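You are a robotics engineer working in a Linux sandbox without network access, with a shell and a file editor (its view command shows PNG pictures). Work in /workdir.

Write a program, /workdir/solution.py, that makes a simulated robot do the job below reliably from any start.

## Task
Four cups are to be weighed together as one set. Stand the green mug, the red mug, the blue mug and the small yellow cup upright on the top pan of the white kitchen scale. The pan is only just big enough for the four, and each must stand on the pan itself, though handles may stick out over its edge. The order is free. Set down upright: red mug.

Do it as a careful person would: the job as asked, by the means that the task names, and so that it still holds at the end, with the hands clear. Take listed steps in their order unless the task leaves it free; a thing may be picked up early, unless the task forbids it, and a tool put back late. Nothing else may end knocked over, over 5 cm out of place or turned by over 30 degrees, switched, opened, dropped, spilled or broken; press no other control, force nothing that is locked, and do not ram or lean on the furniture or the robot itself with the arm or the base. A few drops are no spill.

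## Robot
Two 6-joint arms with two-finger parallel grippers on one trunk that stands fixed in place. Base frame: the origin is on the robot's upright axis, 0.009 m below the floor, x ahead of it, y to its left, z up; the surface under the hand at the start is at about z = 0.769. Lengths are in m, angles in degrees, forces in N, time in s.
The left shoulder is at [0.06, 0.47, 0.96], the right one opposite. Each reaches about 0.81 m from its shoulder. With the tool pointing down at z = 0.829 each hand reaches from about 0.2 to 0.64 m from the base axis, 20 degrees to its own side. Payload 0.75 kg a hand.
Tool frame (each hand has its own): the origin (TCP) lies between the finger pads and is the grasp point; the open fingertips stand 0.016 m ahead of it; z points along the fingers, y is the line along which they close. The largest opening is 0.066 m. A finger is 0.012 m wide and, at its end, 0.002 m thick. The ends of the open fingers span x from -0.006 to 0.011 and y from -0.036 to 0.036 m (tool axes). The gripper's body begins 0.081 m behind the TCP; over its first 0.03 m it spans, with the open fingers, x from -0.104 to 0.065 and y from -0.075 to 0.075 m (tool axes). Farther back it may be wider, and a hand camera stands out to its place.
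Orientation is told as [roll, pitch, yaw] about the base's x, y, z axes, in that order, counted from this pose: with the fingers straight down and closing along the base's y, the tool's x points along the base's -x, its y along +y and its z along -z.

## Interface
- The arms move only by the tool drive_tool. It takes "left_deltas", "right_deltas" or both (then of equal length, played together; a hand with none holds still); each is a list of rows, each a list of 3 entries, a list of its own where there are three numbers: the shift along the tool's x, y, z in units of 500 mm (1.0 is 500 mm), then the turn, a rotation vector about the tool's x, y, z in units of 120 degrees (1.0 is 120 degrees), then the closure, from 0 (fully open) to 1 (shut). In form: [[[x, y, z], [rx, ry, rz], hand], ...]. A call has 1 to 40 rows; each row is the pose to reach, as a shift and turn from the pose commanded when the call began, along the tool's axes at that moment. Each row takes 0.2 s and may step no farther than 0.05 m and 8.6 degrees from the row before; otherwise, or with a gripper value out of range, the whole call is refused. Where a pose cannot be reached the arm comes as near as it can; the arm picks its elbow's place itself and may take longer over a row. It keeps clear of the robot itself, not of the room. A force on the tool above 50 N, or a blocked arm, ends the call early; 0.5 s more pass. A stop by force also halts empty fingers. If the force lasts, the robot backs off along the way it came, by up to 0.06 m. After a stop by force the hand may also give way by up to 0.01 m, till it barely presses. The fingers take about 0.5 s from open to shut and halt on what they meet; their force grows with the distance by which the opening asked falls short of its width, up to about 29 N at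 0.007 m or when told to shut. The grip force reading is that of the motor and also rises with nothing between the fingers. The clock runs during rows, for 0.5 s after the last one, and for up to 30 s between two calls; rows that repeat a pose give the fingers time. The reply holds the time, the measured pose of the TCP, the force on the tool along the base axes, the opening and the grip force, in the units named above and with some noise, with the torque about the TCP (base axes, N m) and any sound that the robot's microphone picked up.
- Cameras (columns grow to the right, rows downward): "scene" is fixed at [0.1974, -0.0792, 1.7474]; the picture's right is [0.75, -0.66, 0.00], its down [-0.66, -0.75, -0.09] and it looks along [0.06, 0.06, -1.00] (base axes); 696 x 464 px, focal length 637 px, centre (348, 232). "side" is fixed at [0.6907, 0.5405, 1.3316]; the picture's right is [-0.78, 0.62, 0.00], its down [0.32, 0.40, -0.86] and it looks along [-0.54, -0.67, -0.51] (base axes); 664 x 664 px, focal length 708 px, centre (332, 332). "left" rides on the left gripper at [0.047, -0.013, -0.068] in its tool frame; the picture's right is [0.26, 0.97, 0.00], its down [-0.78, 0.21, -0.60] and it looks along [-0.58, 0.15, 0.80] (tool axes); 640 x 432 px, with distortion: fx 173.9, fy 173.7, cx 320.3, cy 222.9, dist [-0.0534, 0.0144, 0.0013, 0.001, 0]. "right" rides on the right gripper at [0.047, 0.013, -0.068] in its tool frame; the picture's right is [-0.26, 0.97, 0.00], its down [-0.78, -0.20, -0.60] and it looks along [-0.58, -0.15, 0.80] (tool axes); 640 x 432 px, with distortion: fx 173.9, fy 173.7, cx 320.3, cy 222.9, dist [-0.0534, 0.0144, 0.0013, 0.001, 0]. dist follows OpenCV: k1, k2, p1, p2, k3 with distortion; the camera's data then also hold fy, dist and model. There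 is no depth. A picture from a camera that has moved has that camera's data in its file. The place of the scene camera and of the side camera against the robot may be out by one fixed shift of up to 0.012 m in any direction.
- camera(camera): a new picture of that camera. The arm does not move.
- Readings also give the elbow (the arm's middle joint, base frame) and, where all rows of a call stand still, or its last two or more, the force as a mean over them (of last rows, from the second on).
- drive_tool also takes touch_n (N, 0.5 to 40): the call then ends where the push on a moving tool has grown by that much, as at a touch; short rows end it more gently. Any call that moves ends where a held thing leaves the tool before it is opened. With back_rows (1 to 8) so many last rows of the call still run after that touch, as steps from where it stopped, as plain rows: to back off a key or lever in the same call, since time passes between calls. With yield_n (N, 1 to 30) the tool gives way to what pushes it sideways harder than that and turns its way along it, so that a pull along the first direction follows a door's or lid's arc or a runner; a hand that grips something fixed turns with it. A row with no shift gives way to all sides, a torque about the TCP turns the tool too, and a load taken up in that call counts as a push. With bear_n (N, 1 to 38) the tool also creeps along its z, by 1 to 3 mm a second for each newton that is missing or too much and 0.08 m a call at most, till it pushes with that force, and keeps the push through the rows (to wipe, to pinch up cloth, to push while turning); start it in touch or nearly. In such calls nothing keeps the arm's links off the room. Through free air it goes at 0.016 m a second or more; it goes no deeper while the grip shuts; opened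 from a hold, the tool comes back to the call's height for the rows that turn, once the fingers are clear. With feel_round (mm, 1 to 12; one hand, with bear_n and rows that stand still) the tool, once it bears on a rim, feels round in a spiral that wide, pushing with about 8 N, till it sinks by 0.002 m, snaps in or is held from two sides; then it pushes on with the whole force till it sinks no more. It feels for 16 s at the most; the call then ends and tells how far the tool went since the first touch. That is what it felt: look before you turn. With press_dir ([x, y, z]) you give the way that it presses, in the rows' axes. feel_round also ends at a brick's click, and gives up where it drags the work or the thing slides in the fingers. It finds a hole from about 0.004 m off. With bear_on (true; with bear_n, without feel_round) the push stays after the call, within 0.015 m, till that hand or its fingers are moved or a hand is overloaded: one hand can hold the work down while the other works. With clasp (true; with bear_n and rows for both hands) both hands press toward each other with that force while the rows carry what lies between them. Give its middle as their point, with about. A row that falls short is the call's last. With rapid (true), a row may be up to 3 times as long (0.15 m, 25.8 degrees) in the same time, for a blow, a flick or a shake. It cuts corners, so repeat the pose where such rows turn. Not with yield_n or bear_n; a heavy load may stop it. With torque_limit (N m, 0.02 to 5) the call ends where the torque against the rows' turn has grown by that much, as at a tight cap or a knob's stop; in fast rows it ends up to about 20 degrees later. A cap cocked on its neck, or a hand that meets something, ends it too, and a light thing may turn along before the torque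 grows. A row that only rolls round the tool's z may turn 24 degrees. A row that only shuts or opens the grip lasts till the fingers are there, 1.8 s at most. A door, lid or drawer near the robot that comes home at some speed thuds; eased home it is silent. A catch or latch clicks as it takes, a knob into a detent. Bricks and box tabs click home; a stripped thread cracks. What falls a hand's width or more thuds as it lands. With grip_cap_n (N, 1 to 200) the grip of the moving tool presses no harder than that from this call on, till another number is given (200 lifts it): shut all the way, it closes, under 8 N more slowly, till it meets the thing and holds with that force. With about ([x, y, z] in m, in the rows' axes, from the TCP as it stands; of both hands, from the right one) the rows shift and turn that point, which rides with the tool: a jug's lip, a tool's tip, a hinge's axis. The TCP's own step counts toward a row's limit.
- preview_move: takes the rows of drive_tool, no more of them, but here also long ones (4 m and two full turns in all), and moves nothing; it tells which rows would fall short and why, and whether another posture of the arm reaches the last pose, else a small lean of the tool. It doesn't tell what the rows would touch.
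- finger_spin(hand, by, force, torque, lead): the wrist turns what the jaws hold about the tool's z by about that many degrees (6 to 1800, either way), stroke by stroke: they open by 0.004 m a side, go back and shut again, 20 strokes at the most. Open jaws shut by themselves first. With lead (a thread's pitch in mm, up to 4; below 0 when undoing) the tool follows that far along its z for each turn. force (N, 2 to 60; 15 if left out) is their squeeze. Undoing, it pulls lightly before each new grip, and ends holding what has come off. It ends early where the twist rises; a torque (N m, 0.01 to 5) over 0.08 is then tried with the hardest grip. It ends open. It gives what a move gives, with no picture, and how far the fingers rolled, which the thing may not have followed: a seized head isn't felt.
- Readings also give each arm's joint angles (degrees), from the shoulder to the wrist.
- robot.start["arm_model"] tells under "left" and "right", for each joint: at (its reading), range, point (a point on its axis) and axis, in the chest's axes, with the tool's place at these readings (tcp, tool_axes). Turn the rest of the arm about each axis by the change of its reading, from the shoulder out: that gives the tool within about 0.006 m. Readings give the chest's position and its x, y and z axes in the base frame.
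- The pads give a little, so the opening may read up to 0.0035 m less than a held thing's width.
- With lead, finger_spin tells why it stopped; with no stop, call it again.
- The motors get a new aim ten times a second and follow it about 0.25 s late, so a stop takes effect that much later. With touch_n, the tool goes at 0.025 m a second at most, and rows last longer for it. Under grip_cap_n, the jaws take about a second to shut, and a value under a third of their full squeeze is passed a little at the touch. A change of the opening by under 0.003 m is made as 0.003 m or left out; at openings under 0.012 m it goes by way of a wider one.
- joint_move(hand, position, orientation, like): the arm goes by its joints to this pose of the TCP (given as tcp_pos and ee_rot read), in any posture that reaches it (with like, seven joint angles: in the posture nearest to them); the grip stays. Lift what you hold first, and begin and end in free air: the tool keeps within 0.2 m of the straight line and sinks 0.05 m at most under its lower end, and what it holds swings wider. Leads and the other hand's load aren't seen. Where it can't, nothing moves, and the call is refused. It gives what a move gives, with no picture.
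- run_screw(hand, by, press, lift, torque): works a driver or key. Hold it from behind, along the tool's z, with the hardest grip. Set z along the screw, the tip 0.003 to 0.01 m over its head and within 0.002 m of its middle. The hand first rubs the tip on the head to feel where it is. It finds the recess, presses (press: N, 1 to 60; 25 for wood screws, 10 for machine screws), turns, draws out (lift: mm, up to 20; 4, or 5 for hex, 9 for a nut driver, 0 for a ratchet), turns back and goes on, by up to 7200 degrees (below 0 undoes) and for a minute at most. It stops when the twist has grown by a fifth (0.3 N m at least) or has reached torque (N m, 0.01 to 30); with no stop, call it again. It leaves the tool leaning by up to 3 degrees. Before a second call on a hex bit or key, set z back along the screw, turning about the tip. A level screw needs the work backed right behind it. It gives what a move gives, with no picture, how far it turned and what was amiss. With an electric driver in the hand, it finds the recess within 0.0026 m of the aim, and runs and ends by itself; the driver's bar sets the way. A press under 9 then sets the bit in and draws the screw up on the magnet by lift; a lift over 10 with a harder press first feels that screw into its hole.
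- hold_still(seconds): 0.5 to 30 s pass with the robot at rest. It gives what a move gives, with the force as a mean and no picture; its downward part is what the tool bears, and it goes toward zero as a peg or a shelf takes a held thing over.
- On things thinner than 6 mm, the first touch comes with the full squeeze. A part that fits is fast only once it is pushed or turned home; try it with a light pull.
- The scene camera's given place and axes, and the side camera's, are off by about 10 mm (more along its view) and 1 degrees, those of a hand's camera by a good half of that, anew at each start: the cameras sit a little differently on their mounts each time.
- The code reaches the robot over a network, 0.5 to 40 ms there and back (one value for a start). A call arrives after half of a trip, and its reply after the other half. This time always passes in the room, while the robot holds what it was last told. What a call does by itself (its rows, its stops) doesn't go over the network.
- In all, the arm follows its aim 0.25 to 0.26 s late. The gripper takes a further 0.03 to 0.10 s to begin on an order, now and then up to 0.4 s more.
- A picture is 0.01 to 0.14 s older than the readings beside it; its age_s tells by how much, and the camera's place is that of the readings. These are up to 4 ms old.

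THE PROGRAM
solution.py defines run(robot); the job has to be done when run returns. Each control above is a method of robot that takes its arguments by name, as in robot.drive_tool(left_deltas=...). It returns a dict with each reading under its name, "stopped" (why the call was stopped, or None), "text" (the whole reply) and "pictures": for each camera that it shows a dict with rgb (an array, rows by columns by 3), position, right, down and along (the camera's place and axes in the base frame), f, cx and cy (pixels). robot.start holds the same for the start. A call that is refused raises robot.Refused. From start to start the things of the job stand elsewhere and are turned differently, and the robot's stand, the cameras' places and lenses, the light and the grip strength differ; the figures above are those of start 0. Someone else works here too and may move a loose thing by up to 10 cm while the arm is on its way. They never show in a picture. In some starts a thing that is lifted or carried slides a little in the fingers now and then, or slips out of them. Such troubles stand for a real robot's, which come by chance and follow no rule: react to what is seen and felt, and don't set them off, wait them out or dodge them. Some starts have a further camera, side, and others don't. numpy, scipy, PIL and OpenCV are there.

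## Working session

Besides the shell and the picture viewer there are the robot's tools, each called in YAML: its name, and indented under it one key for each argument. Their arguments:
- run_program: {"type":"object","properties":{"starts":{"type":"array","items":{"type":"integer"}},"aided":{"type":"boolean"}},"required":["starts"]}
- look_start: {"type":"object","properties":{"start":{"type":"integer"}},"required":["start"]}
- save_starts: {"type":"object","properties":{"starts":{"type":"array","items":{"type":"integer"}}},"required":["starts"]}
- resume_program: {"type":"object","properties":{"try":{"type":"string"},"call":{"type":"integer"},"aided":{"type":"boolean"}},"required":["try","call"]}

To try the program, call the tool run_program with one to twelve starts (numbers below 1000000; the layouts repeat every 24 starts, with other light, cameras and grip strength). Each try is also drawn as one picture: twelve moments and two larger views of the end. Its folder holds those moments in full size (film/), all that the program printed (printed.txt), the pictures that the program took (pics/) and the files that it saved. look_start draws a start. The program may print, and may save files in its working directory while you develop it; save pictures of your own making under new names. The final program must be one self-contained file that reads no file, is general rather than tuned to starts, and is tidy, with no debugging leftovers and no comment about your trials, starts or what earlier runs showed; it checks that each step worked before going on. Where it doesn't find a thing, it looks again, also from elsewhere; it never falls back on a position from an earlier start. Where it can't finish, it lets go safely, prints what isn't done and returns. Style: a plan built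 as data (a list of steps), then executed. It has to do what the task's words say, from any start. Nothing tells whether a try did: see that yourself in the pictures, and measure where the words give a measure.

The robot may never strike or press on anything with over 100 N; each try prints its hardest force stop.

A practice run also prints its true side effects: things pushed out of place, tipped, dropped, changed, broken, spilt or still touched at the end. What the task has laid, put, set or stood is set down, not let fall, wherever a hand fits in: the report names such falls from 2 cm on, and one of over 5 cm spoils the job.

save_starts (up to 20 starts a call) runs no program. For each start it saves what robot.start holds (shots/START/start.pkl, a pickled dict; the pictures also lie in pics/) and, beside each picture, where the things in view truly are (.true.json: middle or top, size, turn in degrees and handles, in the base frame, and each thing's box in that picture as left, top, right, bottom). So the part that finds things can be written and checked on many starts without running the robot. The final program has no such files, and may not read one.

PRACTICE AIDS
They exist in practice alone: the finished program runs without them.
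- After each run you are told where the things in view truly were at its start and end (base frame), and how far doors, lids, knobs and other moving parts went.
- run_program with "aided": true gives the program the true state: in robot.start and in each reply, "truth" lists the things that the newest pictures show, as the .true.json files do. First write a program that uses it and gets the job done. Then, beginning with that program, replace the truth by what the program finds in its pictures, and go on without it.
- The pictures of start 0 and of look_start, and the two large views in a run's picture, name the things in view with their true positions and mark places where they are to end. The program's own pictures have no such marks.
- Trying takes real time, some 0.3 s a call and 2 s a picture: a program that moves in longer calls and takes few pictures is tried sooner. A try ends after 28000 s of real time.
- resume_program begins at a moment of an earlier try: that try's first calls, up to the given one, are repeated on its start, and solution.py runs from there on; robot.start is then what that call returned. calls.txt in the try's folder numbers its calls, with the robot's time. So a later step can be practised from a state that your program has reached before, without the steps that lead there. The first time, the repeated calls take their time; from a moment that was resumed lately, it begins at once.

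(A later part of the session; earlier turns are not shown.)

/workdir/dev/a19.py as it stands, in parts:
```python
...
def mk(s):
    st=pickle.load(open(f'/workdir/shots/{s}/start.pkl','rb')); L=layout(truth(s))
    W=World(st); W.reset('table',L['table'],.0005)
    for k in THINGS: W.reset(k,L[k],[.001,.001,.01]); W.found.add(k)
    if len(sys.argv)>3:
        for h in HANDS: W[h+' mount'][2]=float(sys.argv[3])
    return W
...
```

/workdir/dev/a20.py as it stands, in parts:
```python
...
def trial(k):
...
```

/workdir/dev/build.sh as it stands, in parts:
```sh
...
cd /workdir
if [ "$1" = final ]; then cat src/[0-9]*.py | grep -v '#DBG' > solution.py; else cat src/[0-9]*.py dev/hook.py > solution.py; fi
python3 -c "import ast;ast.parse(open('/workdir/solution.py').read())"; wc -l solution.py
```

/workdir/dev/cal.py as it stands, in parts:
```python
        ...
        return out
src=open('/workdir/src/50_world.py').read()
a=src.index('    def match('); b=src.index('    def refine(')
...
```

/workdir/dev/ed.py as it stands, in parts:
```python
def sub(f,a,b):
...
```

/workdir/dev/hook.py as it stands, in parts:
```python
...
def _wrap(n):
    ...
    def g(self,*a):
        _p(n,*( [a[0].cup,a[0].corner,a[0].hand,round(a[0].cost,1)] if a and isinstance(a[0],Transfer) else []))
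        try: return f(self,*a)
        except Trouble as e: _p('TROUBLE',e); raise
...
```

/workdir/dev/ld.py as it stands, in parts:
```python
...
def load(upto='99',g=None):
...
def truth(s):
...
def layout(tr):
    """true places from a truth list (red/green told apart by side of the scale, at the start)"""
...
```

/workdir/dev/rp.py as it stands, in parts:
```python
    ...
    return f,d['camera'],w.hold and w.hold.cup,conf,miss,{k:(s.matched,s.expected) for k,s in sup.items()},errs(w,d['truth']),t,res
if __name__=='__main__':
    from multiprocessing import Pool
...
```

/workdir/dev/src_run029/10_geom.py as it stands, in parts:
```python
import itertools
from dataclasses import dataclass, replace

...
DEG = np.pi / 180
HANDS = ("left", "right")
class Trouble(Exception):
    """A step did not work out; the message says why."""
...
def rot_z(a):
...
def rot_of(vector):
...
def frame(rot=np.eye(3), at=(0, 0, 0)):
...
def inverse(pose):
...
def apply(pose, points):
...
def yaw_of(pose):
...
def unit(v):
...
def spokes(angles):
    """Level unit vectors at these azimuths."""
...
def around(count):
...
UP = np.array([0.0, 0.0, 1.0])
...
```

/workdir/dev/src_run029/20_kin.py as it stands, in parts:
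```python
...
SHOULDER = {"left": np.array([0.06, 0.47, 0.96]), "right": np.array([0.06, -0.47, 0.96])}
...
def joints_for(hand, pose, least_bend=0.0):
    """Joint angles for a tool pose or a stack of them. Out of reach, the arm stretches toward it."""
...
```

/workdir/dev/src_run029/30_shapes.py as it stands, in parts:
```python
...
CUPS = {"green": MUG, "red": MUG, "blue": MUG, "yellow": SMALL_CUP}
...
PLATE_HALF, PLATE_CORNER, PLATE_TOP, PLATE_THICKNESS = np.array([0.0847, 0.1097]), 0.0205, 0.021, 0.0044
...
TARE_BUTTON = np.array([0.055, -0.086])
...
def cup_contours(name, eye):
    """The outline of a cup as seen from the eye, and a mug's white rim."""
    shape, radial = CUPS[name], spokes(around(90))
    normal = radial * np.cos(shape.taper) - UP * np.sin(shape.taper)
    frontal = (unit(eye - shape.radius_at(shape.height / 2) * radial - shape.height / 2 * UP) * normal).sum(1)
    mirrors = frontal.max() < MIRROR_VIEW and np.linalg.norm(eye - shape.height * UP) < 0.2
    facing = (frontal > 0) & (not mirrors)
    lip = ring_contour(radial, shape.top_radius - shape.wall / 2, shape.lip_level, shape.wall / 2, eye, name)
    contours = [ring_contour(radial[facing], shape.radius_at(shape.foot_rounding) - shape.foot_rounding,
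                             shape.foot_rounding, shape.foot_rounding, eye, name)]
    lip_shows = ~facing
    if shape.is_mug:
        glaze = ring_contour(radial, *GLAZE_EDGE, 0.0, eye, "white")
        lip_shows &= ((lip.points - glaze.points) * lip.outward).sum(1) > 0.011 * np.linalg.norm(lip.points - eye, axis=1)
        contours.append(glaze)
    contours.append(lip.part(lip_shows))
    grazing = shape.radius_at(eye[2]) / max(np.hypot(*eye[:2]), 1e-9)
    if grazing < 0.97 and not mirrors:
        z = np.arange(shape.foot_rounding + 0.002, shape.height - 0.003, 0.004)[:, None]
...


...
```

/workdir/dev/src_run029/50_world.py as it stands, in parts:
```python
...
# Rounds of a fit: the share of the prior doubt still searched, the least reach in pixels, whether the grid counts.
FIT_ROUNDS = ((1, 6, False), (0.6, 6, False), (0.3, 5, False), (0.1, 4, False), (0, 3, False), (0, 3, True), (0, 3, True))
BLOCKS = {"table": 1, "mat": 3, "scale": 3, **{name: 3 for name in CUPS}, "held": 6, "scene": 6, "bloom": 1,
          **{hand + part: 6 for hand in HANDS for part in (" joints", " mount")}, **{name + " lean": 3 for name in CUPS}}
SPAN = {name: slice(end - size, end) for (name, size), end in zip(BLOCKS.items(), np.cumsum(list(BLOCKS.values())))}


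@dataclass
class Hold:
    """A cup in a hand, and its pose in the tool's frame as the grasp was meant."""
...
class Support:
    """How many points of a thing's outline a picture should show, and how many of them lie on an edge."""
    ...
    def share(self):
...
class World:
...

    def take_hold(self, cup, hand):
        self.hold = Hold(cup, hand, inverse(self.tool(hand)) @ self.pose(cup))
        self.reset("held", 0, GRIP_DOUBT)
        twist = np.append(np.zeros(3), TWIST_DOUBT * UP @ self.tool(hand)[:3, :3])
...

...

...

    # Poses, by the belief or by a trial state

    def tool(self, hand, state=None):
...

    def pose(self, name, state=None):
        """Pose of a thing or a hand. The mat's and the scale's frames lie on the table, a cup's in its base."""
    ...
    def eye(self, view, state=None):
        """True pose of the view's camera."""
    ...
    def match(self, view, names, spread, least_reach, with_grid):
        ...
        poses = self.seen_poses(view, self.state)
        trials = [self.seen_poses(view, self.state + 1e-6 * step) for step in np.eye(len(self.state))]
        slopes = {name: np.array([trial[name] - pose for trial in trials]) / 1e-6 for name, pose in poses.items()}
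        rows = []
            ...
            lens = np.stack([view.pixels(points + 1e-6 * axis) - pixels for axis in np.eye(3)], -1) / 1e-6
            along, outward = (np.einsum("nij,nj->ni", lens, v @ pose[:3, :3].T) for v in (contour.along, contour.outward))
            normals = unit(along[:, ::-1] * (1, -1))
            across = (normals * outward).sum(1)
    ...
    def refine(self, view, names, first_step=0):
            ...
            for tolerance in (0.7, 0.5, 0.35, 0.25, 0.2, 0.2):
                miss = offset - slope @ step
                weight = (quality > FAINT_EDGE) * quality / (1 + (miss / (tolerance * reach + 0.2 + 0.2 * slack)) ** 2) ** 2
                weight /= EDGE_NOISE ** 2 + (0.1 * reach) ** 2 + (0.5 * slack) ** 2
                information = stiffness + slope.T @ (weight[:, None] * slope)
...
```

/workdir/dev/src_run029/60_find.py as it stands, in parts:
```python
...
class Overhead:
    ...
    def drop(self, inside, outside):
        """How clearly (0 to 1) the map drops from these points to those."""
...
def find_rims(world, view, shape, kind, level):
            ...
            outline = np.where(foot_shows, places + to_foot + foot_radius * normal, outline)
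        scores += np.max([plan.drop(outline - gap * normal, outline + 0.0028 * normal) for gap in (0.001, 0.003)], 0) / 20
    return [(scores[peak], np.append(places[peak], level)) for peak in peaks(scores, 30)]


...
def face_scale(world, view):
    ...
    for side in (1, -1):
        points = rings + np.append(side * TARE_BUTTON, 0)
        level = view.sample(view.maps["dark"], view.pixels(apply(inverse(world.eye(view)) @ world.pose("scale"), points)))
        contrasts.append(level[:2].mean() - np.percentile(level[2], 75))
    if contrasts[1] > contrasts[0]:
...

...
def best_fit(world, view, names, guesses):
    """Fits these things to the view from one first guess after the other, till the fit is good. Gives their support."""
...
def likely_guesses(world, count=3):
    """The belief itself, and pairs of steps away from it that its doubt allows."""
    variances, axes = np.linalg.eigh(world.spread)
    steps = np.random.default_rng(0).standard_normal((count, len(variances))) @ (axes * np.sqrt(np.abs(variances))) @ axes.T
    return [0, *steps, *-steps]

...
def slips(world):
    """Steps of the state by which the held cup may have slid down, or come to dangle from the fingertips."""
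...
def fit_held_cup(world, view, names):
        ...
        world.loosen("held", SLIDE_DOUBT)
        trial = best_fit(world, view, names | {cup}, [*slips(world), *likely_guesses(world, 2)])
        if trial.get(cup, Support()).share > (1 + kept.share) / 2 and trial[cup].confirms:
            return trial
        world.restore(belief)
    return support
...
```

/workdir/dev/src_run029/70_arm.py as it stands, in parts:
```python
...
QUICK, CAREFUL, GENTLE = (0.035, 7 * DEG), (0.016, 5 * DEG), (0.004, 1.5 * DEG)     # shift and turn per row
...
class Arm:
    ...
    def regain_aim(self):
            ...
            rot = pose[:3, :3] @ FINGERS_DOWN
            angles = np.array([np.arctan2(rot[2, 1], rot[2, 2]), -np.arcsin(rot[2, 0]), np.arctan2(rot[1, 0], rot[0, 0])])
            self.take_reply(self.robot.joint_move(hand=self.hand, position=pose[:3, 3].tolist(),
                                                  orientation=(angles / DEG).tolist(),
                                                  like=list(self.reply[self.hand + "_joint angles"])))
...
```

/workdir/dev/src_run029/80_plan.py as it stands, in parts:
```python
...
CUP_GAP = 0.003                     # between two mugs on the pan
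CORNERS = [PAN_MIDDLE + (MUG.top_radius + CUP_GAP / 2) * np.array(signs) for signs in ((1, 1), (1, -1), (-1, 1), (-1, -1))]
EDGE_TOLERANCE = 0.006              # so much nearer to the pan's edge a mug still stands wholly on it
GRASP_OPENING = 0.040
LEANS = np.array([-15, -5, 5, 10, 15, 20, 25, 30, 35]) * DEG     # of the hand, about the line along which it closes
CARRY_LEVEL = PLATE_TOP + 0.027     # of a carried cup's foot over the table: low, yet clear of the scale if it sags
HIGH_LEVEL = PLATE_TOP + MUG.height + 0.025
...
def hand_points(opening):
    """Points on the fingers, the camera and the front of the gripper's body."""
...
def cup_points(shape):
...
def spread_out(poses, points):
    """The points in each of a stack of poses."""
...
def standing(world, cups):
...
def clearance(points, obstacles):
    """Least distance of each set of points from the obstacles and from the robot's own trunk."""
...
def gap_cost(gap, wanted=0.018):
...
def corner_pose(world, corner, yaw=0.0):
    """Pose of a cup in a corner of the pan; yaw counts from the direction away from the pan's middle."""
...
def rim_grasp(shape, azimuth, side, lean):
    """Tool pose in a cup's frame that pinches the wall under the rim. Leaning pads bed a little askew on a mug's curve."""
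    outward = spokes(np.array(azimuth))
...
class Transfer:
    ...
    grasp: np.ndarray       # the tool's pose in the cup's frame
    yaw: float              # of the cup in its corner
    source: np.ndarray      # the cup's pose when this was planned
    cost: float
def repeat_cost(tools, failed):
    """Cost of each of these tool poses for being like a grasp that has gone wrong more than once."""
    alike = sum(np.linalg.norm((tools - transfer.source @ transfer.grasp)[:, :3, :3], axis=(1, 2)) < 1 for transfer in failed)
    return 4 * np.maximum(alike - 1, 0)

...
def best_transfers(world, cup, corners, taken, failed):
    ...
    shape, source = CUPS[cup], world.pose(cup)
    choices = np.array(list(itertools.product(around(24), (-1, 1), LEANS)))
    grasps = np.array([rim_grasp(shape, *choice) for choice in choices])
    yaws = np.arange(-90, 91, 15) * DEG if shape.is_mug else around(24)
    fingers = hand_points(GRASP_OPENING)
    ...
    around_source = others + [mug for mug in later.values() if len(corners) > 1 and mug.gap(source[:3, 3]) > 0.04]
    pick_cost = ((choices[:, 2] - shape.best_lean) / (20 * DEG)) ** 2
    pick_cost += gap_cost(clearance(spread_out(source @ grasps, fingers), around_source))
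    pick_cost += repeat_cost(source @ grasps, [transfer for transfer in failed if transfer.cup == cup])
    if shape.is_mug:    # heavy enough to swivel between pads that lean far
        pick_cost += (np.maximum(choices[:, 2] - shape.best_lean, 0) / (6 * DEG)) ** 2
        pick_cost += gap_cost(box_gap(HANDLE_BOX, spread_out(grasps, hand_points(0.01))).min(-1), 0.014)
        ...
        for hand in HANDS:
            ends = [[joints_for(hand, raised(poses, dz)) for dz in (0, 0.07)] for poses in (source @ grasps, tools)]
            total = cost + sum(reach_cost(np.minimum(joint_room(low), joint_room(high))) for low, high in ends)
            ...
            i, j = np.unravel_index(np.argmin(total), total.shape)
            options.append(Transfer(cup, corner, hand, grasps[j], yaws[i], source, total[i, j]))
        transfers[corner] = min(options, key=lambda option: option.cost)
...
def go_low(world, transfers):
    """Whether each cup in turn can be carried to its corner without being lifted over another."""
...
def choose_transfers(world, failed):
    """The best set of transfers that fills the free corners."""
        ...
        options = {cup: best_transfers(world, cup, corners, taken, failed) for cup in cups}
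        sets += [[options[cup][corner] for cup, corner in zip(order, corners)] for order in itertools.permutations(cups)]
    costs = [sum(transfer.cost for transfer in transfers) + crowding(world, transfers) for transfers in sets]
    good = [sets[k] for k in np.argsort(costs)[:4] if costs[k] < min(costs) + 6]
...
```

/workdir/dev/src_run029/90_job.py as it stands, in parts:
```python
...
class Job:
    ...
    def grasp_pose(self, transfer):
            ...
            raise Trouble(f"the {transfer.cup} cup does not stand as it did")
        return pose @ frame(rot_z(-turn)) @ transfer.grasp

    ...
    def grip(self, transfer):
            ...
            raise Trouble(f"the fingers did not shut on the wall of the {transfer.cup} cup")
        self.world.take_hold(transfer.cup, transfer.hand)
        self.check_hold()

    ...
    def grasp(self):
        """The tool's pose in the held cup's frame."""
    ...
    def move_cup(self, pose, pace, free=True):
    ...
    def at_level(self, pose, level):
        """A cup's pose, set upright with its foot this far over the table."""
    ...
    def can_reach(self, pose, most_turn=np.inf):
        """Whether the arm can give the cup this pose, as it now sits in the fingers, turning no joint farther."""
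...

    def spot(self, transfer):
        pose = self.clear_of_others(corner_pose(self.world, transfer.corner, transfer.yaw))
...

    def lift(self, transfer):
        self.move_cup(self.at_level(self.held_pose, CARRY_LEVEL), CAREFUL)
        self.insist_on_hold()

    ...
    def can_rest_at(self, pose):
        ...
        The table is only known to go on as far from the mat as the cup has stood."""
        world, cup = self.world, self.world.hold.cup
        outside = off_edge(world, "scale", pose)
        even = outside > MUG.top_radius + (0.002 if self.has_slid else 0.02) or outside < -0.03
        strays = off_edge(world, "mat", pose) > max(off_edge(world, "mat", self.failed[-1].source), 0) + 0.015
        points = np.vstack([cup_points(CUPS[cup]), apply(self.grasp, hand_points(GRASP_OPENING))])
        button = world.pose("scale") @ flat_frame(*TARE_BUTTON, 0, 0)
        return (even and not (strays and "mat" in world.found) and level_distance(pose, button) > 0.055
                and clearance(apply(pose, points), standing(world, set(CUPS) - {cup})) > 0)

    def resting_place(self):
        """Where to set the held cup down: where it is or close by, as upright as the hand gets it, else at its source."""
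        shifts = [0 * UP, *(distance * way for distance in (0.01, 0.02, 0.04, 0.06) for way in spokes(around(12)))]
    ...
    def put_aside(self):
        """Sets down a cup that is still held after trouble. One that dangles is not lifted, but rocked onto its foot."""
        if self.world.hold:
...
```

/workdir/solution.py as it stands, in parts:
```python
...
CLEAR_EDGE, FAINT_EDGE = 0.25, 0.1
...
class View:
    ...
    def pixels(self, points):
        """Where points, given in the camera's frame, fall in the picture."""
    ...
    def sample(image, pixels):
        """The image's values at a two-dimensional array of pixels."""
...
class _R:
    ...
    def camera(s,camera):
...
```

```bash
cd /workdir && export OMP_NUM_THREADS=1 && python3 - <<'E'
import sys; sys.path.insert(0,'dev')
from ed import *
sub('src/10_geom.py','import itertools\n','''"""Stands three mugs and a small cup upright on the pan of a kitchen scale.

The things are found by laying their outlines on the cameras' pictures, which also shows the errors of the
joints and of the cameras. From that a plan is built, a list of steps: each cup is pinched by its wall,
carried to a corner of the pan and set down there, steered by the hand's camera. Every step checks its
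result. After any trouble a held cup is put down safely, everything is looked at again and a new plan is made.
"""

import itertools
''')
sub('src/30_shapes.py','''        lip_shows &= ((lip.points - glaze.points) * lip.outward).sum(1) > 0.011 * np.linalg.norm(lip.points - eye, axis=1)
''','''        lip_width = ((lip.points - glaze.points) * lip.outward).sum(1)
        lip_shows &= lip_width > 0.011 * np.linalg.norm(lip.points - eye, axis=1)
''')
f='src/50_world.py'
sub(f,'''FIT_ROUNDS = ((1, 6, False), (0.6, 6, False), (0.3, 5, False), (0.1, 4, False), (0, 3, False), (0, 3, True), (0, 3, True))
''','''FIT_ROUNDS = ((1, 6, False), (0.6, 6, False), (0.3, 5, False), (0.1, 4, False), (0, 3, False),
              (0, 3, True), (0, 3, True))
''')
sub(f,'''for part in (" joints", " mount")}, **{name + " lean": 3 for name in CUPS}}''','''for part in (" joints", " mount")},
          **{name + " lean": 3 for name in CUPS}}''')
sub(f,'''            along, outward = (np.einsum("nij,nj->ni", lens, v @ pose[:3, :3].T) for v in (contour.along, contour.outward))
''','''            along, outward = (np.einsum("nij,nj->ni", lens, direction @ pose[:3, :3].T)
                              for direction in (contour.along, contour.outward))
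''')
sub(f,'''                miss = offset - slope @ step
                weight = (quality > FAINT_EDGE) * quality / (1 + (miss / (tolerance * reach + 0.2 + 0.2 * slack)) ** 2) ** 2
''','''                miss = (offset - slope @ step) / (tolerance * reach + 0.2 + 0.2 * slack)
                weight = (quality > FAINT_EDGE) * quality / (1 + miss ** 2) ** 2
''')
sub(f,'# Poses, by the belief or by a trial state','# Poses, by the belief or by another state')
sub(f,'trials = [self.seen_poses','varied = [self.seen_poses')
sub(f,'[trial[name] - pose for trial in trials]','[other[name] - pose for other in varied]')
f='src/60_find.py'
sub(f,'''        scores += np.max([plan.drop(outline - gap * normal, outline + 0.0028 * normal) for gap in (0.001, 0.003)], 0) / 20
''','''        drops = [plan.drop(outline - gap * normal, outline + 0.0028 * normal) for gap in (0.001, 0.003)]
        scores += np.max(drops, 0) / 20
''')
sub(f,'''        points = rings + np.append(side * TARE_BUTTON, 0)
        level = view.sample(view.maps["dark"], view.pixels(apply(inverse(world.eye(view)) @ world.pose("scale"), points)))
''','''        points = apply(inverse(world.eye(view)) @ world.pose("scale"), rings + np.append(side * TARE_BUTTON, 0))
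        level = view.sample(view.maps["dark"], view.pixels(points))
''')
sub(f,'''    steps = np.random.default_rng(0).standard_normal((count, len(variances))) @ (axes * np.sqrt(np.abs(variances))) @ axes.T
''','''    draws = np.random.default_rng(0).standard_normal((count, len(variances)))
    steps = draws @ (axes * np.sqrt(np.abs(variances))) @ axes.T
''')
sub(f,'''        trial = best_fit(world, view, names | {cup}, [*slips(world), *likely_guesses(world, 2)])
        if trial.get(cup, Support()).share > (1 + kept.share) / 2 and trial[cup].confirms:
            return trial
''','''        slid = best_fit(world, view, names | {cup}, [*slips(world), *likely_guesses(world, 2)])
        if slid.get(cup, Support()).share > (1 + kept.share) / 2 and slid[cup].confirms:
            return slid
''')
sub('src/70_arm.py','''            angles = np.array([np.arctan2(rot[2, 1], rot[2, 2]), -np.arcsin(rot[2, 0]), np.arctan2(rot[1, 0], rot[0, 0])])
''','''            angles = [np.arctan2(rot[2, 1], rot[2, 2]), -np.arcsin(rot[2, 0]), np.arctan2(rot[1, 0], rot[0, 0])]
''')
sub('src/70_arm.py','orientation=(angles / DEG).tolist()','orientation=np.degrees(angles).tolist()')
f='src/80_plan.py'
sub(f,'''np.array(signs) for signs in ((1, 1), (1, -1), (-1, 1), (-1, -1))]''','''np.array(signs)
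           for signs in itertools.product((1, -1), repeat=2)]''')
sub(f,'''    """Tool pose in a cup's frame that pinches the wall under the rim. Leaning pads bed a little askew on a mug's curve."""''','''    """Tool pose in a cup's frame that pinches the wall under the rim. Leaning pads bed askew on a mug's curve."""''')
sub(f,'''axis=(1, 2)) < 1 for transfer in failed)''','''axis=(1, 2)) < 1
                for transfer in failed)''')
sub(f,'''zip(order, corners)] for order in itertools.permutations(cups)]''','''zip(order, corners)]
                 for order in itertools.permutations(cups)]''')
f='src/90_job.py'
sub(f,'''"""Where to set the held cup down: where it is or close by, as upright as the hand gets it, else at its source."""''','''"""Where to set the held cup down: here or close by, as upright as the hand gets it, else at its source."""''')
sub(f,'''"""Sets down a cup that is still held after trouble. One that dangles is not lifted, but rocked onto its foot."""''','''"""Sets down a cup that is still held after trouble. One that dangles is rocked onto its foot."""''')
E
dev/build.sh final; awk 'length($0)>120' solution.py; grep -n -i "debug\|trial\|open(\|pickle\|truth" solution.py; cp solution.py dev/final_031.py; cp -r src dev/src_run031
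```

```text
1865 solution.py
```

run_program:
  starts: [102,136,137,138,139,140,141,142,143,144,145,146]
  aided: false

```text
start 102: the program ran to its end; ended at 231 s after 135 calls; force stops 0; side effects: none; picture: runs/031_start102/film.png
truly, at the start (base frame, m): weighing cup middle [0.311, -0.085, 0.79], turned -89.0 degrees; kitchen scale pan top [0.475, -0.088, 0.785], turned 2.0 degrees; rinsing mug middle [0.323, -0.198, 0.812], turned -88.0 degrees; mug middle [0.328, -0.348, 0.812], turned -88.0 degrees; mug middle [0.313, 0.127, 0.812], turned 92.0 degrees; kitchen scale middle [0.476, -0.106, 0.776], turned 2.0 degrees; kitchen scale tare button middle [0.533, -0.19, 0.786], slid to -0.0 (shut 0.0, open 0.002); cutting mat middle [0.61, -0.092, 0.766], turned -88.0 degrees; white bowl middle [0.676, 0.036, 0.798], turned -88.0 degrees; plastic lump middle [0.635, -0.072, 0.772]; green bowl middle [0.654, -0.22, 0.798], turned -88.0 degrees
truly, at the end (base frame, m): weighing cup middle [0.431, -0.049, 0.811], turned -90.0 degrees; kitchen scale pan top [0.475, -0.088, 0.785], turned 2.0 degrees; rinsing mug middle [0.421, -0.143, 0.833], turned -134.0 degrees; mug middle [0.534, -0.141, 0.833], turned -45.0 degrees; mug middle [0.527, -0.033, 0.833], turned 47.0 degrees; thermometer button middle [0.567, -0.637, 0.78], slid to -0.0 (shut 0.0, open 0.002); probe thermometer middle [0.57, -0.723, 0.772], turned -88.0 degrees
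truly, parts that move: kitchen scale tare button slides from 0 (shut) to 2 (open) mm: -0 at the start, -0 to -0 on the way, -0 at the end; thermometer button slides from 0 (shut) to 2 (open) mm: -0 at the start, -0 to -0 on the way, -0 at the end
All four cups stand on the pan.

start 136: the program ran to its end; ended at 240 s after 123 calls; force stops 0; side effects: none; picture: runs/031_start136/film.png
truly, at the start (base frame, m): weighing cup middle [0.279, 0.05, 0.783], turned -84.0 degrees; kitchen scale pan top [0.439, 0.015, 0.779], turned 6.0 degrees; rinsing mug middle [0.295, -0.107, 0.805], turned -84.0 degrees; mug middle [0.307, -0.316, 0.805], turned 97.0 degrees; mug middle [0.262, 0.217, 0.805], turned 96.0 degrees; kitchen scale middle [0.44, -0.003, 0.77], turned 6.0 degrees; kitchen scale tare button middle [0.504, -0.083, 0.78], slid to -0.0 (shut 0.0, open 0.002); cutting mat middle [0.574, 0.02, 0.759], turned -84.0 degrees; plastic lump middle [0.597, 0.042, 0.766]; green bowl middle [0.627, -0.105, 0.791], turned -84.0 degrees; white bowl middle [0.63, 0.152, 0.791], turned -84.0 degrees; ceramic tile middle [0.63, -0.376, 0.761], turned -79.0 degrees; ball-ended modelling tool middle [0.693, -0.219, 0.765], turned 24.0 degrees
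truly, at the end (base frame, m): weighing cup middle [0.395, 0.052, 0.804], turned -47.0 degrees; kitchen scale pan top [0.439, 0.015, 0.779], turned 6.0 degrees; rinsing mug middle [0.494, -0.037, 0.826], turned -54.0 degrees; mug middle [0.39, -0.043, 0.826], turned -137.0 degrees; mug middle [0.483, 0.077, 0.826], turned 68.0 degrees; thermometer button middle [0.57, -0.527, 0.774], slid to -0.0 (shut 0.0, open 0.002); probe thermometer middle [0.579, -0.612, 0.766], turned -84.0 degrees; slotted spoon middle [0.602, 0.601, 0.769], turned 11.0 degrees
truly, parts that move: kitchen scale tare button slides from 0 (shut) to 2 (open) mm: -0 at the start, -0 to -0 on the way, -0 at the end; thermometer button slides from 0 (shut) to 2 (open) mm: -0 at the start, -0 to -0 on the way, -0 at the end
All four cups stand on the pan.

start 137: the program ran to its end; ended at 262 s after 137 calls; force stops 0; side effects: none; picture: runs/031_start137/film.png
truly, at the start (base frame, m): weighing cup middle [0.303, -0.054, 0.785], turned -175.0 degrees; kitchen scale pan top [0.461, -0.07, 0.781], turned 3.0 degrees; rinsing mug middle [0.313, -0.185, 0.807], turned -87.0 degrees; mug middle [0.321, -0.334, 0.807], turned -87.0 degrees; mug middle [0.294, 0.141, 0.807], turned 93.0 degrees; kitchen scale middle [0.462, -0.088, 0.772], turned 3.0 degrees; kitchen scale tare button middle [0.522, -0.171, 0.782], slid to -0.0 (shut 0.0, open 0.002); cutting mat middle [0.596, -0.071, 0.761], turned -87.0 degrees; white bowl middle [0.659, 0.058, 0.793], turned -87.0 degrees; plastic lump middle [0.621, -0.05, 0.768]; green bowl middle [0.644, -0.198, 0.793], turned -87.0 degrees
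truly, at the end (base frame, m): weighing cup middle [0.417, -0.032, 0.806], turned -172.0 degrees; kitchen scale pan top [0.461, -0.07, 0.781], turned 3.0 degrees; rinsing mug middle [0.409, -0.126, 0.828], turned -132.0 degrees; mug middle [0.519, -0.12, 0.828], turned -37.0 degrees; mug middle [0.513, -0.012, 0.828], turned 51.0 degrees; probe thermometer middle [0.572, -0.703, 0.768], turned -87.0 degrees
truly, parts that move: kitchen scale tare button slides from 0 (shut) to 2 (open) mm: -0 at the start, -0 to -0 on the way, -0 at the end; thermometer button slides from 0 (shut) to 2 (open) mm: -0 at the start, -0 to -0 on the way, -0 at the end
Planning anew: the red cup does not stand as it did
All four cups stand on the pan.

start 138: the program ran to its end; ended at 226 s after 123 calls; force stops 0; side effects: none; picture: runs/031_start138/film.png
truly, at the start (base frame, m): weighing cup middle [0.303, 0.055, 0.782], turned -91.0 degrees; kitchen scale pan top [0.457, -0.001, 0.778], turned -1.0 degrees; rinsing mug middle [0.299, -0.103, 0.804], turned -91.0 degrees; mug middle [0.295, -0.253, 0.804], turned -91.0 degrees; mug middle [0.308, 0.167, 0.804], turned -91.0 degrees; kitchen scale tare button middle [0.509, -0.106, 0.779], slid to -0.0 (shut 0.0, open 0.002); kitchen scale middle [0.456, -0.019, 0.769], turned -1.0 degrees; green bowl middle [0.628, -0.143, 0.79], turned -91.0 degrees; cutting mat middle [0.591, -0.012, 0.758], turned -91.0 degrees; plastic lump middle [0.617, 0.006, 0.765]; white bowl middle [0.664, 0.111, 0.79], turned -91.0 degrees
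truly, at the end (base frame, m): weighing cup middle [0.418, 0.043, 0.803], turned -109.0 degrees; kitchen scale pan top [0.457, -0.001, 0.778], turned -1.0 degrees; rinsing mug middle [0.404, -0.055, 0.825], turned -127.0 degrees; mug middle [0.506, -0.061, 0.825], turned -60.0 degrees; mug middle [0.515, 0.048, 0.825], turned 30.0 degrees; probe thermometer middle [0.516, -0.64, 0.765], turned -91.0 degrees; heat gun middle [0.589, -0.684, 0.786], turned 89.0 degrees
truly, parts that move: kitchen scale tare button slides from 0 (shut) to 2 (open) mm: -0 at the start, -0 to -0 on the way, -0 at the end; thermometer button slides from 0 (shut) to 2 (open) mm: -0 at the start, -0 to -0 on the way, -0 at the end
All four cups stand on the pan.

start 139: the program ran to its end; ended at 216 s after 119 calls; force stops 0; side effects: none; picture: runs/031_start139/film.png
truly, at the start (base frame, m): weighing cup middle [0.505, -0.507, 0.787], turned 133.0 degrees; kitchen scale pan top [0.547, -0.692, 0.783], turned -47.0 degrees; rinsing mug middle [0.364, -0.65, 0.809], turned -137.0 degrees; mug middle [0.254, -0.751, 0.809], turned -137.0 degrees; mug middle [0.603, -0.429, 0.809], turned 43.0 degrees; kitchen scale middle [0.534, -0.704, 0.774], turned -47.0 degrees
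truly, at the end (base frame, m): weighing cup middle [0.55, -0.633, 0.808], turned 116.0 degrees; kitchen scale pan top [0.547, -0.692, 0.783], turned -47.0 degrees; rinsing mug middle [0.472, -0.692, 0.83], turned -167.0 degrees; mug middle [0.543, -0.768, 0.83], turned -91.0 degrees; mug middle [0.624, -0.694, 0.83], turned -2.0 degrees
truly, parts that move: kitchen scale tare button slides from 0 (shut) to 2 (open) mm: -0 at the start, -0 to -0 on the way, -0 at the end
All four cups stand on the pan.

start 140: the program ran to its end; ended at 293 s after 151 calls; force stops 0; side effects: none; picture: runs/031_start140/film.png
truly, at the start (base frame, m): weighing cup middle [0.251, 0.034, 0.778], turned -177.0 degrees; kitchen scale pan top [0.443, 0.039, 0.774], turned 5.0 degrees; rinsing mug middle [0.297, -0.079, 0.8], turned -85.0 degrees; mug middle [0.309, -0.228, 0.8], turned -85.0 degrees; mug middle [0.269, 0.222, 0.8], turned 5.0 degrees; kitchen scale middle [0.444, 0.021, 0.765], turned 5.0 degrees; kitchen scale tare button middle [0.506, -0.06, 0.775], slid to -0.0 (shut 0.0, open 0.002); cutting mat middle [0.578, 0.042, 0.754], turned -85.0 degrees; plastic lump middle [0.602, 0.063, 0.761]; white bowl middle [0.637, 0.172, 0.786], turned -85.0 degrees
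truly, at the end (base frame, m): weighing cup middle [0.399, 0.076, 0.799], turned -112.0 degrees; kitchen scale pan top [0.443, 0.039, 0.774], turned 5.0 degrees; rinsing mug middle [0.501, -0.01, 0.821], turned -42.0 degrees; mug middle [0.4, -0.022, 0.821], turned -105.0 degrees; mug middle [0.495, 0.093, 0.821], turned 31.0 degrees; thermometer button middle [0.562, -0.505, 0.769], slid to -0.0 (shut 0.0, open 0.002); probe thermometer middle [0.568, -0.59, 0.761], turned -85.0 degrees
truly, parts that move: kitchen scale tare button slides from 0 (shut) to 2 (open) mm: -0 at the start, -0 to -0 on the way, -0 at the end; thermometer button slides from 0 (shut) to 2 (open) mm: -0 at the start, -0 to -0 on the way, -0 at the end
Planning anew: the green cup does not stand as it did
Planning anew: the right arm stopped: stopped in row 8 (right hand): the held thing left the tool; the commanded pose is now the measured one
All four cups stand on the pan.

start 141: the program ran to its end; ended at 636 s after 256 calls; force stops 0; side effects: none; picture: runs/031_start141/film.png
truly, at the start (base frame, m): weighing cup middle [0.456, 0.581, 0.789], turned -38.0 degrees; kitchen scale pan top [0.593, 0.671, 0.785], turned 52.0 degrees; rinsing mug middle [0.542, 0.476, 0.811], turned 141.0 degrees; mug middle [0.697, 0.391, 0.811], turned -38.0 degrees; mug middle [0.324, 0.685, 0.811], turned 142.0 degrees; kitchen scale middle [0.607, 0.66, 0.776], turned 52.0 degrees
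truly, at the end (base frame, m): weighing cup middle [0.456, 0.581, 0.789], turned -38.0 degrees; kitchen scale pan top [0.593, 0.671, 0.785], turned 52.0 degrees; rinsing mug middle [0.668, 0.685, 0.832], turned 19.0 degrees; mug middle [0.786, 0.348, 0.811], turned -38.0 degrees; mug middle [0.584, 0.748, 0.832], turned 94.0 degrees
truly, parts that move: kitchen scale tare button slides from 0 (shut) to 2 (open) mm: -0 at the start, -0 to -0 on the way, -0 at the end; thermometer button slides from 0 (shut) to 2 (open) mm: -0 at the start, -0 to -0 on the way, -0 at the end
Planning anew: the left hand does not see the red cup
Planning anew: the left hand does not settle at the red cup
Planning anew: the left hand does not settle at the red cup
Planning anew: the left hand does not settle at the red cup
Planning anew: the left hand does not settle at the red cup
Planning anew: the left hand does not settle at the red cup
Planning anew: the left hand does not settle at the red cup
Planning anew: the left arm stopped: left hand out of reach, approached as far as the arm can
Planning anew: the left hand does not settle at the red cup
Planning anew: the left hand does not see the red cup
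Planning anew: the left hand does not see the red cup
Planning anew: the left hand does not settle at the red cup
Planning anew: the left hand does not settle at the red cup
Planning anew: the left hand does not settle at the red cup
Not done. Not seen standing on the pan: red, yellow

start 142: the program ran to its end; ended at 222 s after 123 calls; force stops 0; side effects: none; picture: runs/031_start142/film.png
truly, at the start (base frame, m): weighing cup middle [0.511, -0.516, 0.789], turned -141.0 degrees; kitchen scale pan top [0.567, -0.67, 0.785], turned -51.0 degrees; rinsing mug middle [0.37, -0.603, 0.811], turned -141.0 degrees; mug middle [0.27, -0.708, 0.811], turned -141.0 degrees; mug middle [0.634, -0.416, 0.811], turned 127.0 degrees; thermometer button middle [0.182, -1.072, 0.78], slid to -0.0 (shut 0.0, open 0.002); probe thermometer middle [0.115, -1.126, 0.772], turned -141.0 degrees; ceramic tile middle [0.341, -1.041, 0.767], turned -136.0 degrees; kitchen scale tare button middle [0.52, -0.778, 0.786], slid to -0.0 (shut 0.0, open 0.002)
truly, at the end (base frame, m): weighing cup middle [0.625, -0.676, 0.81], turned -163.0 degrees; kitchen scale pan top [0.567, -0.67, 0.785], turned -51.0 degrees; rinsing mug middle [0.495, -0.674, 0.832], turned -141.0 degrees; mug middle [0.559, -0.745, 0.832], turned -97.0 degrees; mug middle [0.576, -0.594, 0.832], turned 84.0 degrees
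truly, parts that move: thermometer button slides from 0 (shut) to 2 (open) mm: -0 at the start, -0 to -0 on the way, -0 at the end; kitchen scale tare button slides from 0 (shut) to 2 (open) mm: -0 at the start, -0 to -0 on the way, -0 at the end
All four cups stand on the pan.

start 143: the program ran to its end; ended at 247 s after 133 calls; force stops 0; side effects: none; picture: runs/031_start143/film.png
truly, at the start (base frame, m): weighing cup middle [0.271, 0.084, 0.779], turned -85.0 degrees; kitchen scale pan top [0.43, 0.045, 0.775], turned 5.0 degrees; rinsing mug middle [0.284, -0.073, 0.801], turned -85.0 degrees; mug middle [0.314, -0.221, 0.801], turned -84.0 degrees; mug middle [0.258, 0.251, 0.801], turned 95.0 degrees; kitchen scale tare button middle [0.494, -0.054, 0.776], slid to -0.0 (shut 0.0, open 0.002); kitchen scale middle [0.432, 0.027, 0.766], turned 5.0 degrees; green bowl middle [0.616, -0.078, 0.787], turned -85.0 degrees; cutting mat middle [0.565, 0.048, 0.755], turned -85.0 degrees; plastic lump middle [0.589, 0.069, 0.762]; white bowl middle [0.624, 0.178, 0.787], turned -85.0 degrees; ball-ended modelling tool middle [0.68, -0.193, 0.761], turned 23.0 degrees; ceramic tile middle [0.613, -0.349, 0.757], turned -80.0 degrees
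truly, at the end (base frame, m): weighing cup middle [0.467, 0.09, 0.8], turned -81.0 degrees; kitchen scale pan top [0.43, 0.045, 0.775], turned 5.0 degrees; rinsing mug middle [0.384, -0.016, 0.822], turned -116.0 degrees; mug middle [0.489, -0.003, 0.822], turned -37.0 degrees; mug middle [0.376, 0.099, 0.822], turned 120.0 degrees; thermometer button middle [0.55, -0.499, 0.77], slid to -0.0 (shut 0.0, open 0.002); probe thermometer middle [0.557, -0.584, 0.762], turned -85.0 degrees; heat gun switch middle [0.635, -0.608, 0.816], slid to 0.0 (shut 0.0, open 0.01)
truly, parts that move: kitchen scale tare button slides from 0 (shut) to 2 (open) mm: -0 at the start, -0 to -0 on the way, -0 at the end; thermometer button slides from 0 (shut) to 2 (open) mm: -0 at the start, -0 to -0 on the way, -0 at the end; heat gun switch slides from 0 (shut) to 10 (open) mm: 0 at the start, 0 to 0 on the way, 0 at the end
Planning anew: the left hand does not see the green cup
All four cups stand on the pan.

start 144: the program ran to its end; ended at 227 s after 123 calls; force stops 0; side effects: none; picture: runs/031_start144/film.png
truly, at the start (base frame, m): weighing cup middle [0.325, -0.025, 0.794], turned 3.0 degrees; kitchen scale pan top [0.487, -0.036, 0.79], turned 5.0 degrees; rinsing mug middle [0.342, -0.155, 0.817], turned -85.0 degrees; mug middle [0.355, -0.304, 0.817], turned -85.0 degrees; mug middle [0.314, 0.17, 0.817], turned 95.0 degrees; kitchen scale middle [0.489, -0.054, 0.781], turned 5.0 degrees; kitchen scale tare button middle [0.551, -0.134, 0.791], slid to -0.0 (shut 0.0, open 0.002); cutting mat middle [0.622, -0.032, 0.771], turned -85.0 degrees; plastic lump middle [0.646, -0.011, 0.777]; white bowl middle [0.681, 0.099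, 0.803], turned -85.0 degrees; green bowl middle [0.674, -0.158, 0.803], turned -85.0 degrees
truly, at the end (base frame, m): weighing cup middle [0.529, 0.011, 0.815], turned 22.0 degrees; kitchen scale pan top [0.487, -0.036, 0.79], turned 5.0 degrees; rinsing mug middle [0.439, -0.094, 0.838], turned -129.0 degrees; mug middle [0.547, -0.085, 0.838], turned -40.0 degrees; mug middle [0.437, 0.021, 0.838], turned 110.0 degrees
truly, parts that move: kitchen scale tare button slides from 0 (shut) to 2 (open) mm: -0 at the start, -0 to -0 on the way, -0 at the end
All four cups stand on the pan.

start 145: the program ran to its end; ended at 268 s after 133 calls; force stops 0; side effects: none; picture: runs/031_start145/film.png
truly, at the start (base frame, m): weighing cup middle [0.534, -0.442, 0.784], turned 41.0 degrees; kitchen scale pan top [0.573, -0.628, 0.78], turned -49.0 degrees; rinsing mug middle [0.392, -0.581, 0.807], turned -139.0 degrees; mug middle [0.279, -0.68, 0.807], turned -139.0 degrees; mug middle [0.637, -0.367, 0.807], turned 41.0 degrees; kitchen scale middle [0.56, -0.64, 0.771], turned -49.0 degrees
truly, at the end (base frame, m): weighing cup middle [0.579, -0.572, 0.805], turned 21.0 degrees; kitchen scale pan top [0.573, -0.628, 0.78], turned -49.0 degrees; rinsing mug middle [0.5, -0.632, 0.828], turned -155.0 degrees; mug middle [0.57, -0.706, 0.828], turned -94.0 degrees; mug middle [0.649, -0.633, 0.828], turned -3.0 degrees
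truly, parts that move: kitchen scale tare button slides from 0 (shut) to 2 (open) mm: -0 at the start, -0 to -0 on the way, -0 at the end
Planning anew: the right hand does not see the green cup
All four cups stand on the pan.

start 146: the program ran to its end; ended at 251 s after 131 calls; force stops 0; side effects: none; picture: runs/031_start146/film.png
truly, at the start (base frame, m): weighing cup middle [0.279, 0.026, 0.777], turned -83.0 degrees; kitchen scale pan top [0.439, -0.007, 0.773], turned 7.0 degrees; rinsing mug middle [0.268, -0.11, 0.799], turned -82.0 degrees; mug middle [0.316, -0.279, 0.799], turned -83.0 degrees; mug middle [0.253, 0.171, 0.799], turned -173.0 degrees; kitchen scale tare button middle [0.506, -0.103, 0.774], slid to -0.0 (shut 0.0, open 0.002); green bowl middle [0.629, -0.122, 0.785], turned -83.0 degrees; ceramic tile middle [0.637, -0.393, 0.755], turned -78.0 degrees; kitchen scale middle [0.441, -0.024, 0.764], turned 7.0 degrees; ball-ended modelling tool middle [0.698, -0.235, 0.759], turned 25.0 degrees; thermometer button middle [0.58, -0.545, 0.768], slid to -0.0 (shut 0.0, open 0.002); cutting mat middle [0.574, 0.002, 0.753], turned -83.0 degrees; plastic lump middle [0.597, 0.024, 0.76]; probe thermometer middle [0.59, -0.631, 0.76], turned -83.0 degrees; white bowl middle [0.628, 0.134, 0.785], turned -83.0 degrees; wooden modelling stick middle [0.748, -0.108, 0.758], turned -59.0 degrees
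truly, at the end (base frame, m): weighing cup middle [0.476, 0.039, 0.798], turned -61.0 degrees; kitchen scale pan top [0.439, -0.007, 0.773], turned 7.0 degrees; rinsing mug middle [0.39, -0.066, 0.82], turned -128.0 degrees; mug middle [0.499, -0.053, 0.82], turned -37.0 degrees; mug middle [0.377, 0.036, 0.82], turned 158.0 degrees
truly, parts that move: kitchen scale tare button slides from 0 (shut) to 2 (open) mm: -0 at the start, -0 to -0 on the way, -0 at the end; thermometer button slides from 0 (shut) to 2 (open) mm: -0 at the start, -0 to -0 on the way, -0 at the end
All four cups stand on the pan.
```

```bash
cd /workdir && export OMP_NUM_THREADS=1 && ls shots | tr '\n' ' ' && cat > dev/far.py <<'E'
"""planner on cups moved 10 cm outward"""
import sys; sys.path.insert(0,'dev')
from ld import *
load('90',globals())
np.set_printoptions(linewidth=200,precision=0,suppress=True)
def mk(s):
    st=pickle.load(open(f'shots/{s}/start.pkl','rb')); w=World(st); L=layout(truth(s))
    w['table'][0]=L.pop('table')
    for k,v in L.items(): w[k][:]=v; w.found.add(k)
    return w
def dist(p): return min(np.linalg.norm(p-SHOULDER[h][:2]) for h in HANDS)
def lean_of(t): return round(np.degrees(np.arcsin(-t.grasp[2,0])))
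def one(a):
    s,c,stage=a; w=mk(s); T=choose_transfers(w,[]); order=[t.cup for t in T]
    for t in T[:order.index(c)*stage]:
        P=corner_pose(w,t.corner,t.yaw); w[t.cup][:]=[*P[:2,3],yaw_of(P)]; w.ground[t.cup]=PLATE_TOP
    p=w[c][:2].copy(); w[c][:2]=max((p+0.1*d[:2] for d in spokes(around(24))),key=dist)
    T=choose_transfers(w,[]); t=[t for t in T if t.cup==c][0]
    return s,c,4-len(T),round(dist(w[c][:2]),3),[(u.cup[0],round(float(u.cost))) for u in T],'lean',lean_of(t),joints_for(t.hand,t.source@t.grasp)/DEG,go_low(w,T)
if __name__=='__main__':
    jobs=[]; share=[]
    for s in range(24):
        w=mk(s)
        if not set(CUPS)<=w.found: print(s,'incomplete'); continue
        for c in CUPS:
            ds=[dist(w[c][:2]+r*d[:2]) for d in spokes(around(24)) for r in (.04,.06,.08,.1)]; share.append(np.mean(np.array(ds)>0.69))
            if max(ds)>0.68: jobs+=[(s,c,1)]
    print(len(jobs),np.mean(share))
    from multiprocessing import Pool
    for r in Pool(2).map(one,jobs): print(*r)
E
python3 dev/far.py
```

```text
0 1 10 102 11 12 13 14 15 16 17 18 19 2 20 21 22 23 24 25 26 27 28 29 3 30 31 32 33 34 35 36 37 38 39 4 5 6 7 8 9 2 0.0015190972222222222
21 red 2 0.726 [('r', 1010), ('y', 0)] lean 15 [ -3.  73.  11. -14.  90.  68.] True
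22 green 2 0.686 [('g', 8), ('b', 1)] lean 30 [  3.  60.  40. -13.  53.  25.] True
```

```bash
cd /workdir && export OMP_NUM_THREADS=1 && python3 - <<'E'
import sys; sys.path.insert(0,'dev')
from ed import *
f='src/80_plan.py'
sub(f,'''CARRY_LEVEL = PLATE_TOP''','''UPRIGHT_REACH = 0.66                # from the shoulder; a cup that stands farther off may have to be tipped
TIPS = np.array([0, 12, 20, 26, 32]) * DEG
CARRY_LEVEL = PLATE_TOP''')
sub(f,'''@dataclass
class Transfer:''','''def tipped(grasp, tip):
    """A grasp with the hand laid back over the rim, which reaches farther. The closing fingers tip the cup with it."""
    return frame(rot_of(tip * unit(np.cross(UP, grasp[:3, 3]))) @ grasp[:3, :3], grasp[:3, 3])


@dataclass
class Transfer:''')
sub(f,'''    yaw: float              # of the cup in its corner
''','''    tip: float              # by which the hand lies back as it takes the cup
    yaw: float              # of the cup in its corner
''')
sub(f,'''    choices = np.array(list(itertools.product(around(24), (-1, 1), LEANS)))
    grasps = np.array([rim_grasp(shape, *choice) for choice in choices])
''','''    is_far = min(np.linalg.norm(source[:2, 3] - SHOULDER[hand][:2]) for hand in HANDS) > UPRIGHT_REACH
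    choices = np.array(list(itertools.product(around(24), (-1, 1), LEANS, TIPS if is_far else TIPS[:1])))
    leans, tips = choices[:, 2:].T
    grasps = np.array([rim_grasp(shape, *choice[:3]) for choice in choices])
    picks = source @ np.array([tipped(grasp, tip) for grasp, tip in zip(grasps, tips)])
''')
sub(f,'''    pick_cost = ((choices[:, 2] - shape.best_lean) / (20 * DEG)) ** 2
    pick_cost += gap_cost(clearance(spread_out(source @ grasps, fingers), around_source))
    pick_cost += repeat_cost(source @ grasps, [''','''    pick_cost = ((leans - shape.best_lean) / (20 * DEG)) ** 2 + 4 * (tips > 0) + (tips / (20 * DEG)) ** 2
    pick_cost += gap_cost(clearance(spread_out(picks, fingers), around_source))
    pick_cost += repeat_cost(picks, [''')
sub(f,'np.maximum(choices[:, 2] - shape.best_lean, 0)','np.maximum(leans - shape.best_lean, 0)')
sub(f,'for poses in (source @ grasps, tools)]','for poses in (picks, tools)]')
sub(f,'grasps[j], yaws[i]','grasps[j], tips[j], yaws[i]')
sub('src/50_world.py','''    def take_hold(self, cup, hand):
        self.hold = Hold(cup, hand, inverse(self.tool(hand)) @ self.pose(cup))
''','''    def take_hold(self, cup, hand, swing):
        """From now on the cup rides with the tool, after a swing (in the tool's frame) into the closing fingers."""
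        self.hold = Hold(cup, hand, swing @ inverse(self.tool(hand)) @ self.pose(cup))
''')
f='src/90_job.py'
sub(f,'frame(rot_z(-turn)) @ transfer.grasp','frame(rot_z(-turn)) @ tipped(transfer.grasp, transfer.tip)')
sub(f,'''        self.world.take_hold(transfer.cup, transfer.hand)
''','''        swing = inverse(transfer.grasp) @ tipped(transfer.grasp, transfer.tip)
        self.world.take_hold(transfer.cup, transfer.hand, swing)
''')
sub(f,'''    def lift(self, transfer):
        self.move_cup(self.at_level(self.held_pose, CARRY_LEVEL), CAREFUL)
''','''    def drawn_in(self, pose):
        """The nearest free place to this one at which the arm can hold the cup so."""
        for distance, way in itertools.product(np.arange(0, 0.2, 0.01), spokes(around(24))):
            near = frame(at=distance * way) @ pose
            if self.can_reach(near) and self.room_at(near) > 0.01:
                return near
        raise Trouble(f"there is no room to bring the {self.world.hold.cup} cup upright")

    def lift(self, transfer):
        pose = self.at_level(self.held_pose, CARRY_LEVEL)
        self.move_cup(self.drawn_in(pose) if transfer.tip else pose, CAREFUL)
''')
sub(f,'''    def spot(self, transfer):''','''    def room_at(self, pose):
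        """How far the held cup in this pose, and the hand, keep from the other cups."""
        cup = self.world.hold.cup
        points = np.vstack([cup_points(CUPS[cup]), apply(self.grasp, hand_points(GRASP_OPENING))])
        return clearance(apply(pose, points), standing(self.world, set(CUPS) - {cup}))

    def spot(self, transfer):''')
sub(f,'''        world, cup = self.world, self.world.hold.cup
        outside''','''        world = self.world
        outside''')
sub(f,'''        points = np.vstack([cup_points(CUPS[cup]), apply(self.grasp, hand_points(GRASP_OPENING))])
        button''','''        button''')
sub(f,'''                and clearance(apply(pose, points), standing(world, set(CUPS) - {cup})) > 0)''','''                and self.room_at(pose) > 0)''')
sub('dev/far.py',"joints_for(t.hand,t.source@t.grasp)/DEG","'tip',round(t.tip/DEG),joints_for(t.hand,t.source@tipped(t.grasp,t.tip))/DEG")
sub('dev/far.py',"max(ds)>0.68","max(ds)>0.66")
sub('dev/hook.py',"round(a[0].cost,1)]","round(a[0].cost,1),round(a[0].tip/DEG)]")
E
python3 dev/far.py; dev/build.sh
```

```text
4 0.0015190972222222222
1 green 0 0.67 [('g', 4), ('r', 0), ('y', 0), ('b', 1)] lean 25 tip 0 [ 10.  59.  42.  11.  57. -27.] True
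7 red 1 0.669 [('r', 4), ('g', 0), ('b', 0)] lean 25 tip 0 [ -9.  58.  42. -11.  57.  27.] True
21 red 2 0.726 [('r', 7), ('y', 0)] lean 15 tip 32 [ -3.  59.  43. -13.  46.  94.] True
22 green 2 0.686 [('g', 5), ('b', 1)] lean 15 tip 20 [  0.  56.  44.  14.  59. -93.] True
1959 solution.py
```

run_program:
  starts: [141]
  aided: false

```text
start 141: the program ran to its end; ended at 241 s after 121 calls; force stops 0; side effects: none; picture: runs/032_start141/film.png
truly, at the start (base frame, m): weighing cup middle [0.456, 0.581, 0.789], turned -38.0 degrees; kitchen scale pan top [0.593, 0.671, 0.785], turned 52.0 degrees; rinsing mug middle [0.542, 0.476, 0.811], turned 141.0 degrees; mug middle [0.697, 0.391, 0.811], turned -38.0 degrees; mug middle [0.324, 0.685, 0.811], turned 142.0 degrees; kitchen scale middle [0.607, 0.66, 0.776], turned 52.0 degrees
truly, at the end (base frame, m): weighing cup middle [0.535, 0.664, 0.81], turned -46.0 degrees; kitchen scale pan top [0.593, 0.671, 0.785], turned 52.0 degrees; rinsing mug middle [0.668, 0.685, 0.832], turned 19.0 degrees; mug middle [0.602, 0.595, 0.832], turned -82.0 degrees; mug middle [0.585, 0.747, 0.832], turned 93.0 degrees
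truly, parts that move: kitchen scale tare button slides from 0 (shut) to 2 (open) mm: -0 at the start, -0 to -0 on the way, -0 at the end
All four cups stand on the pan.
```

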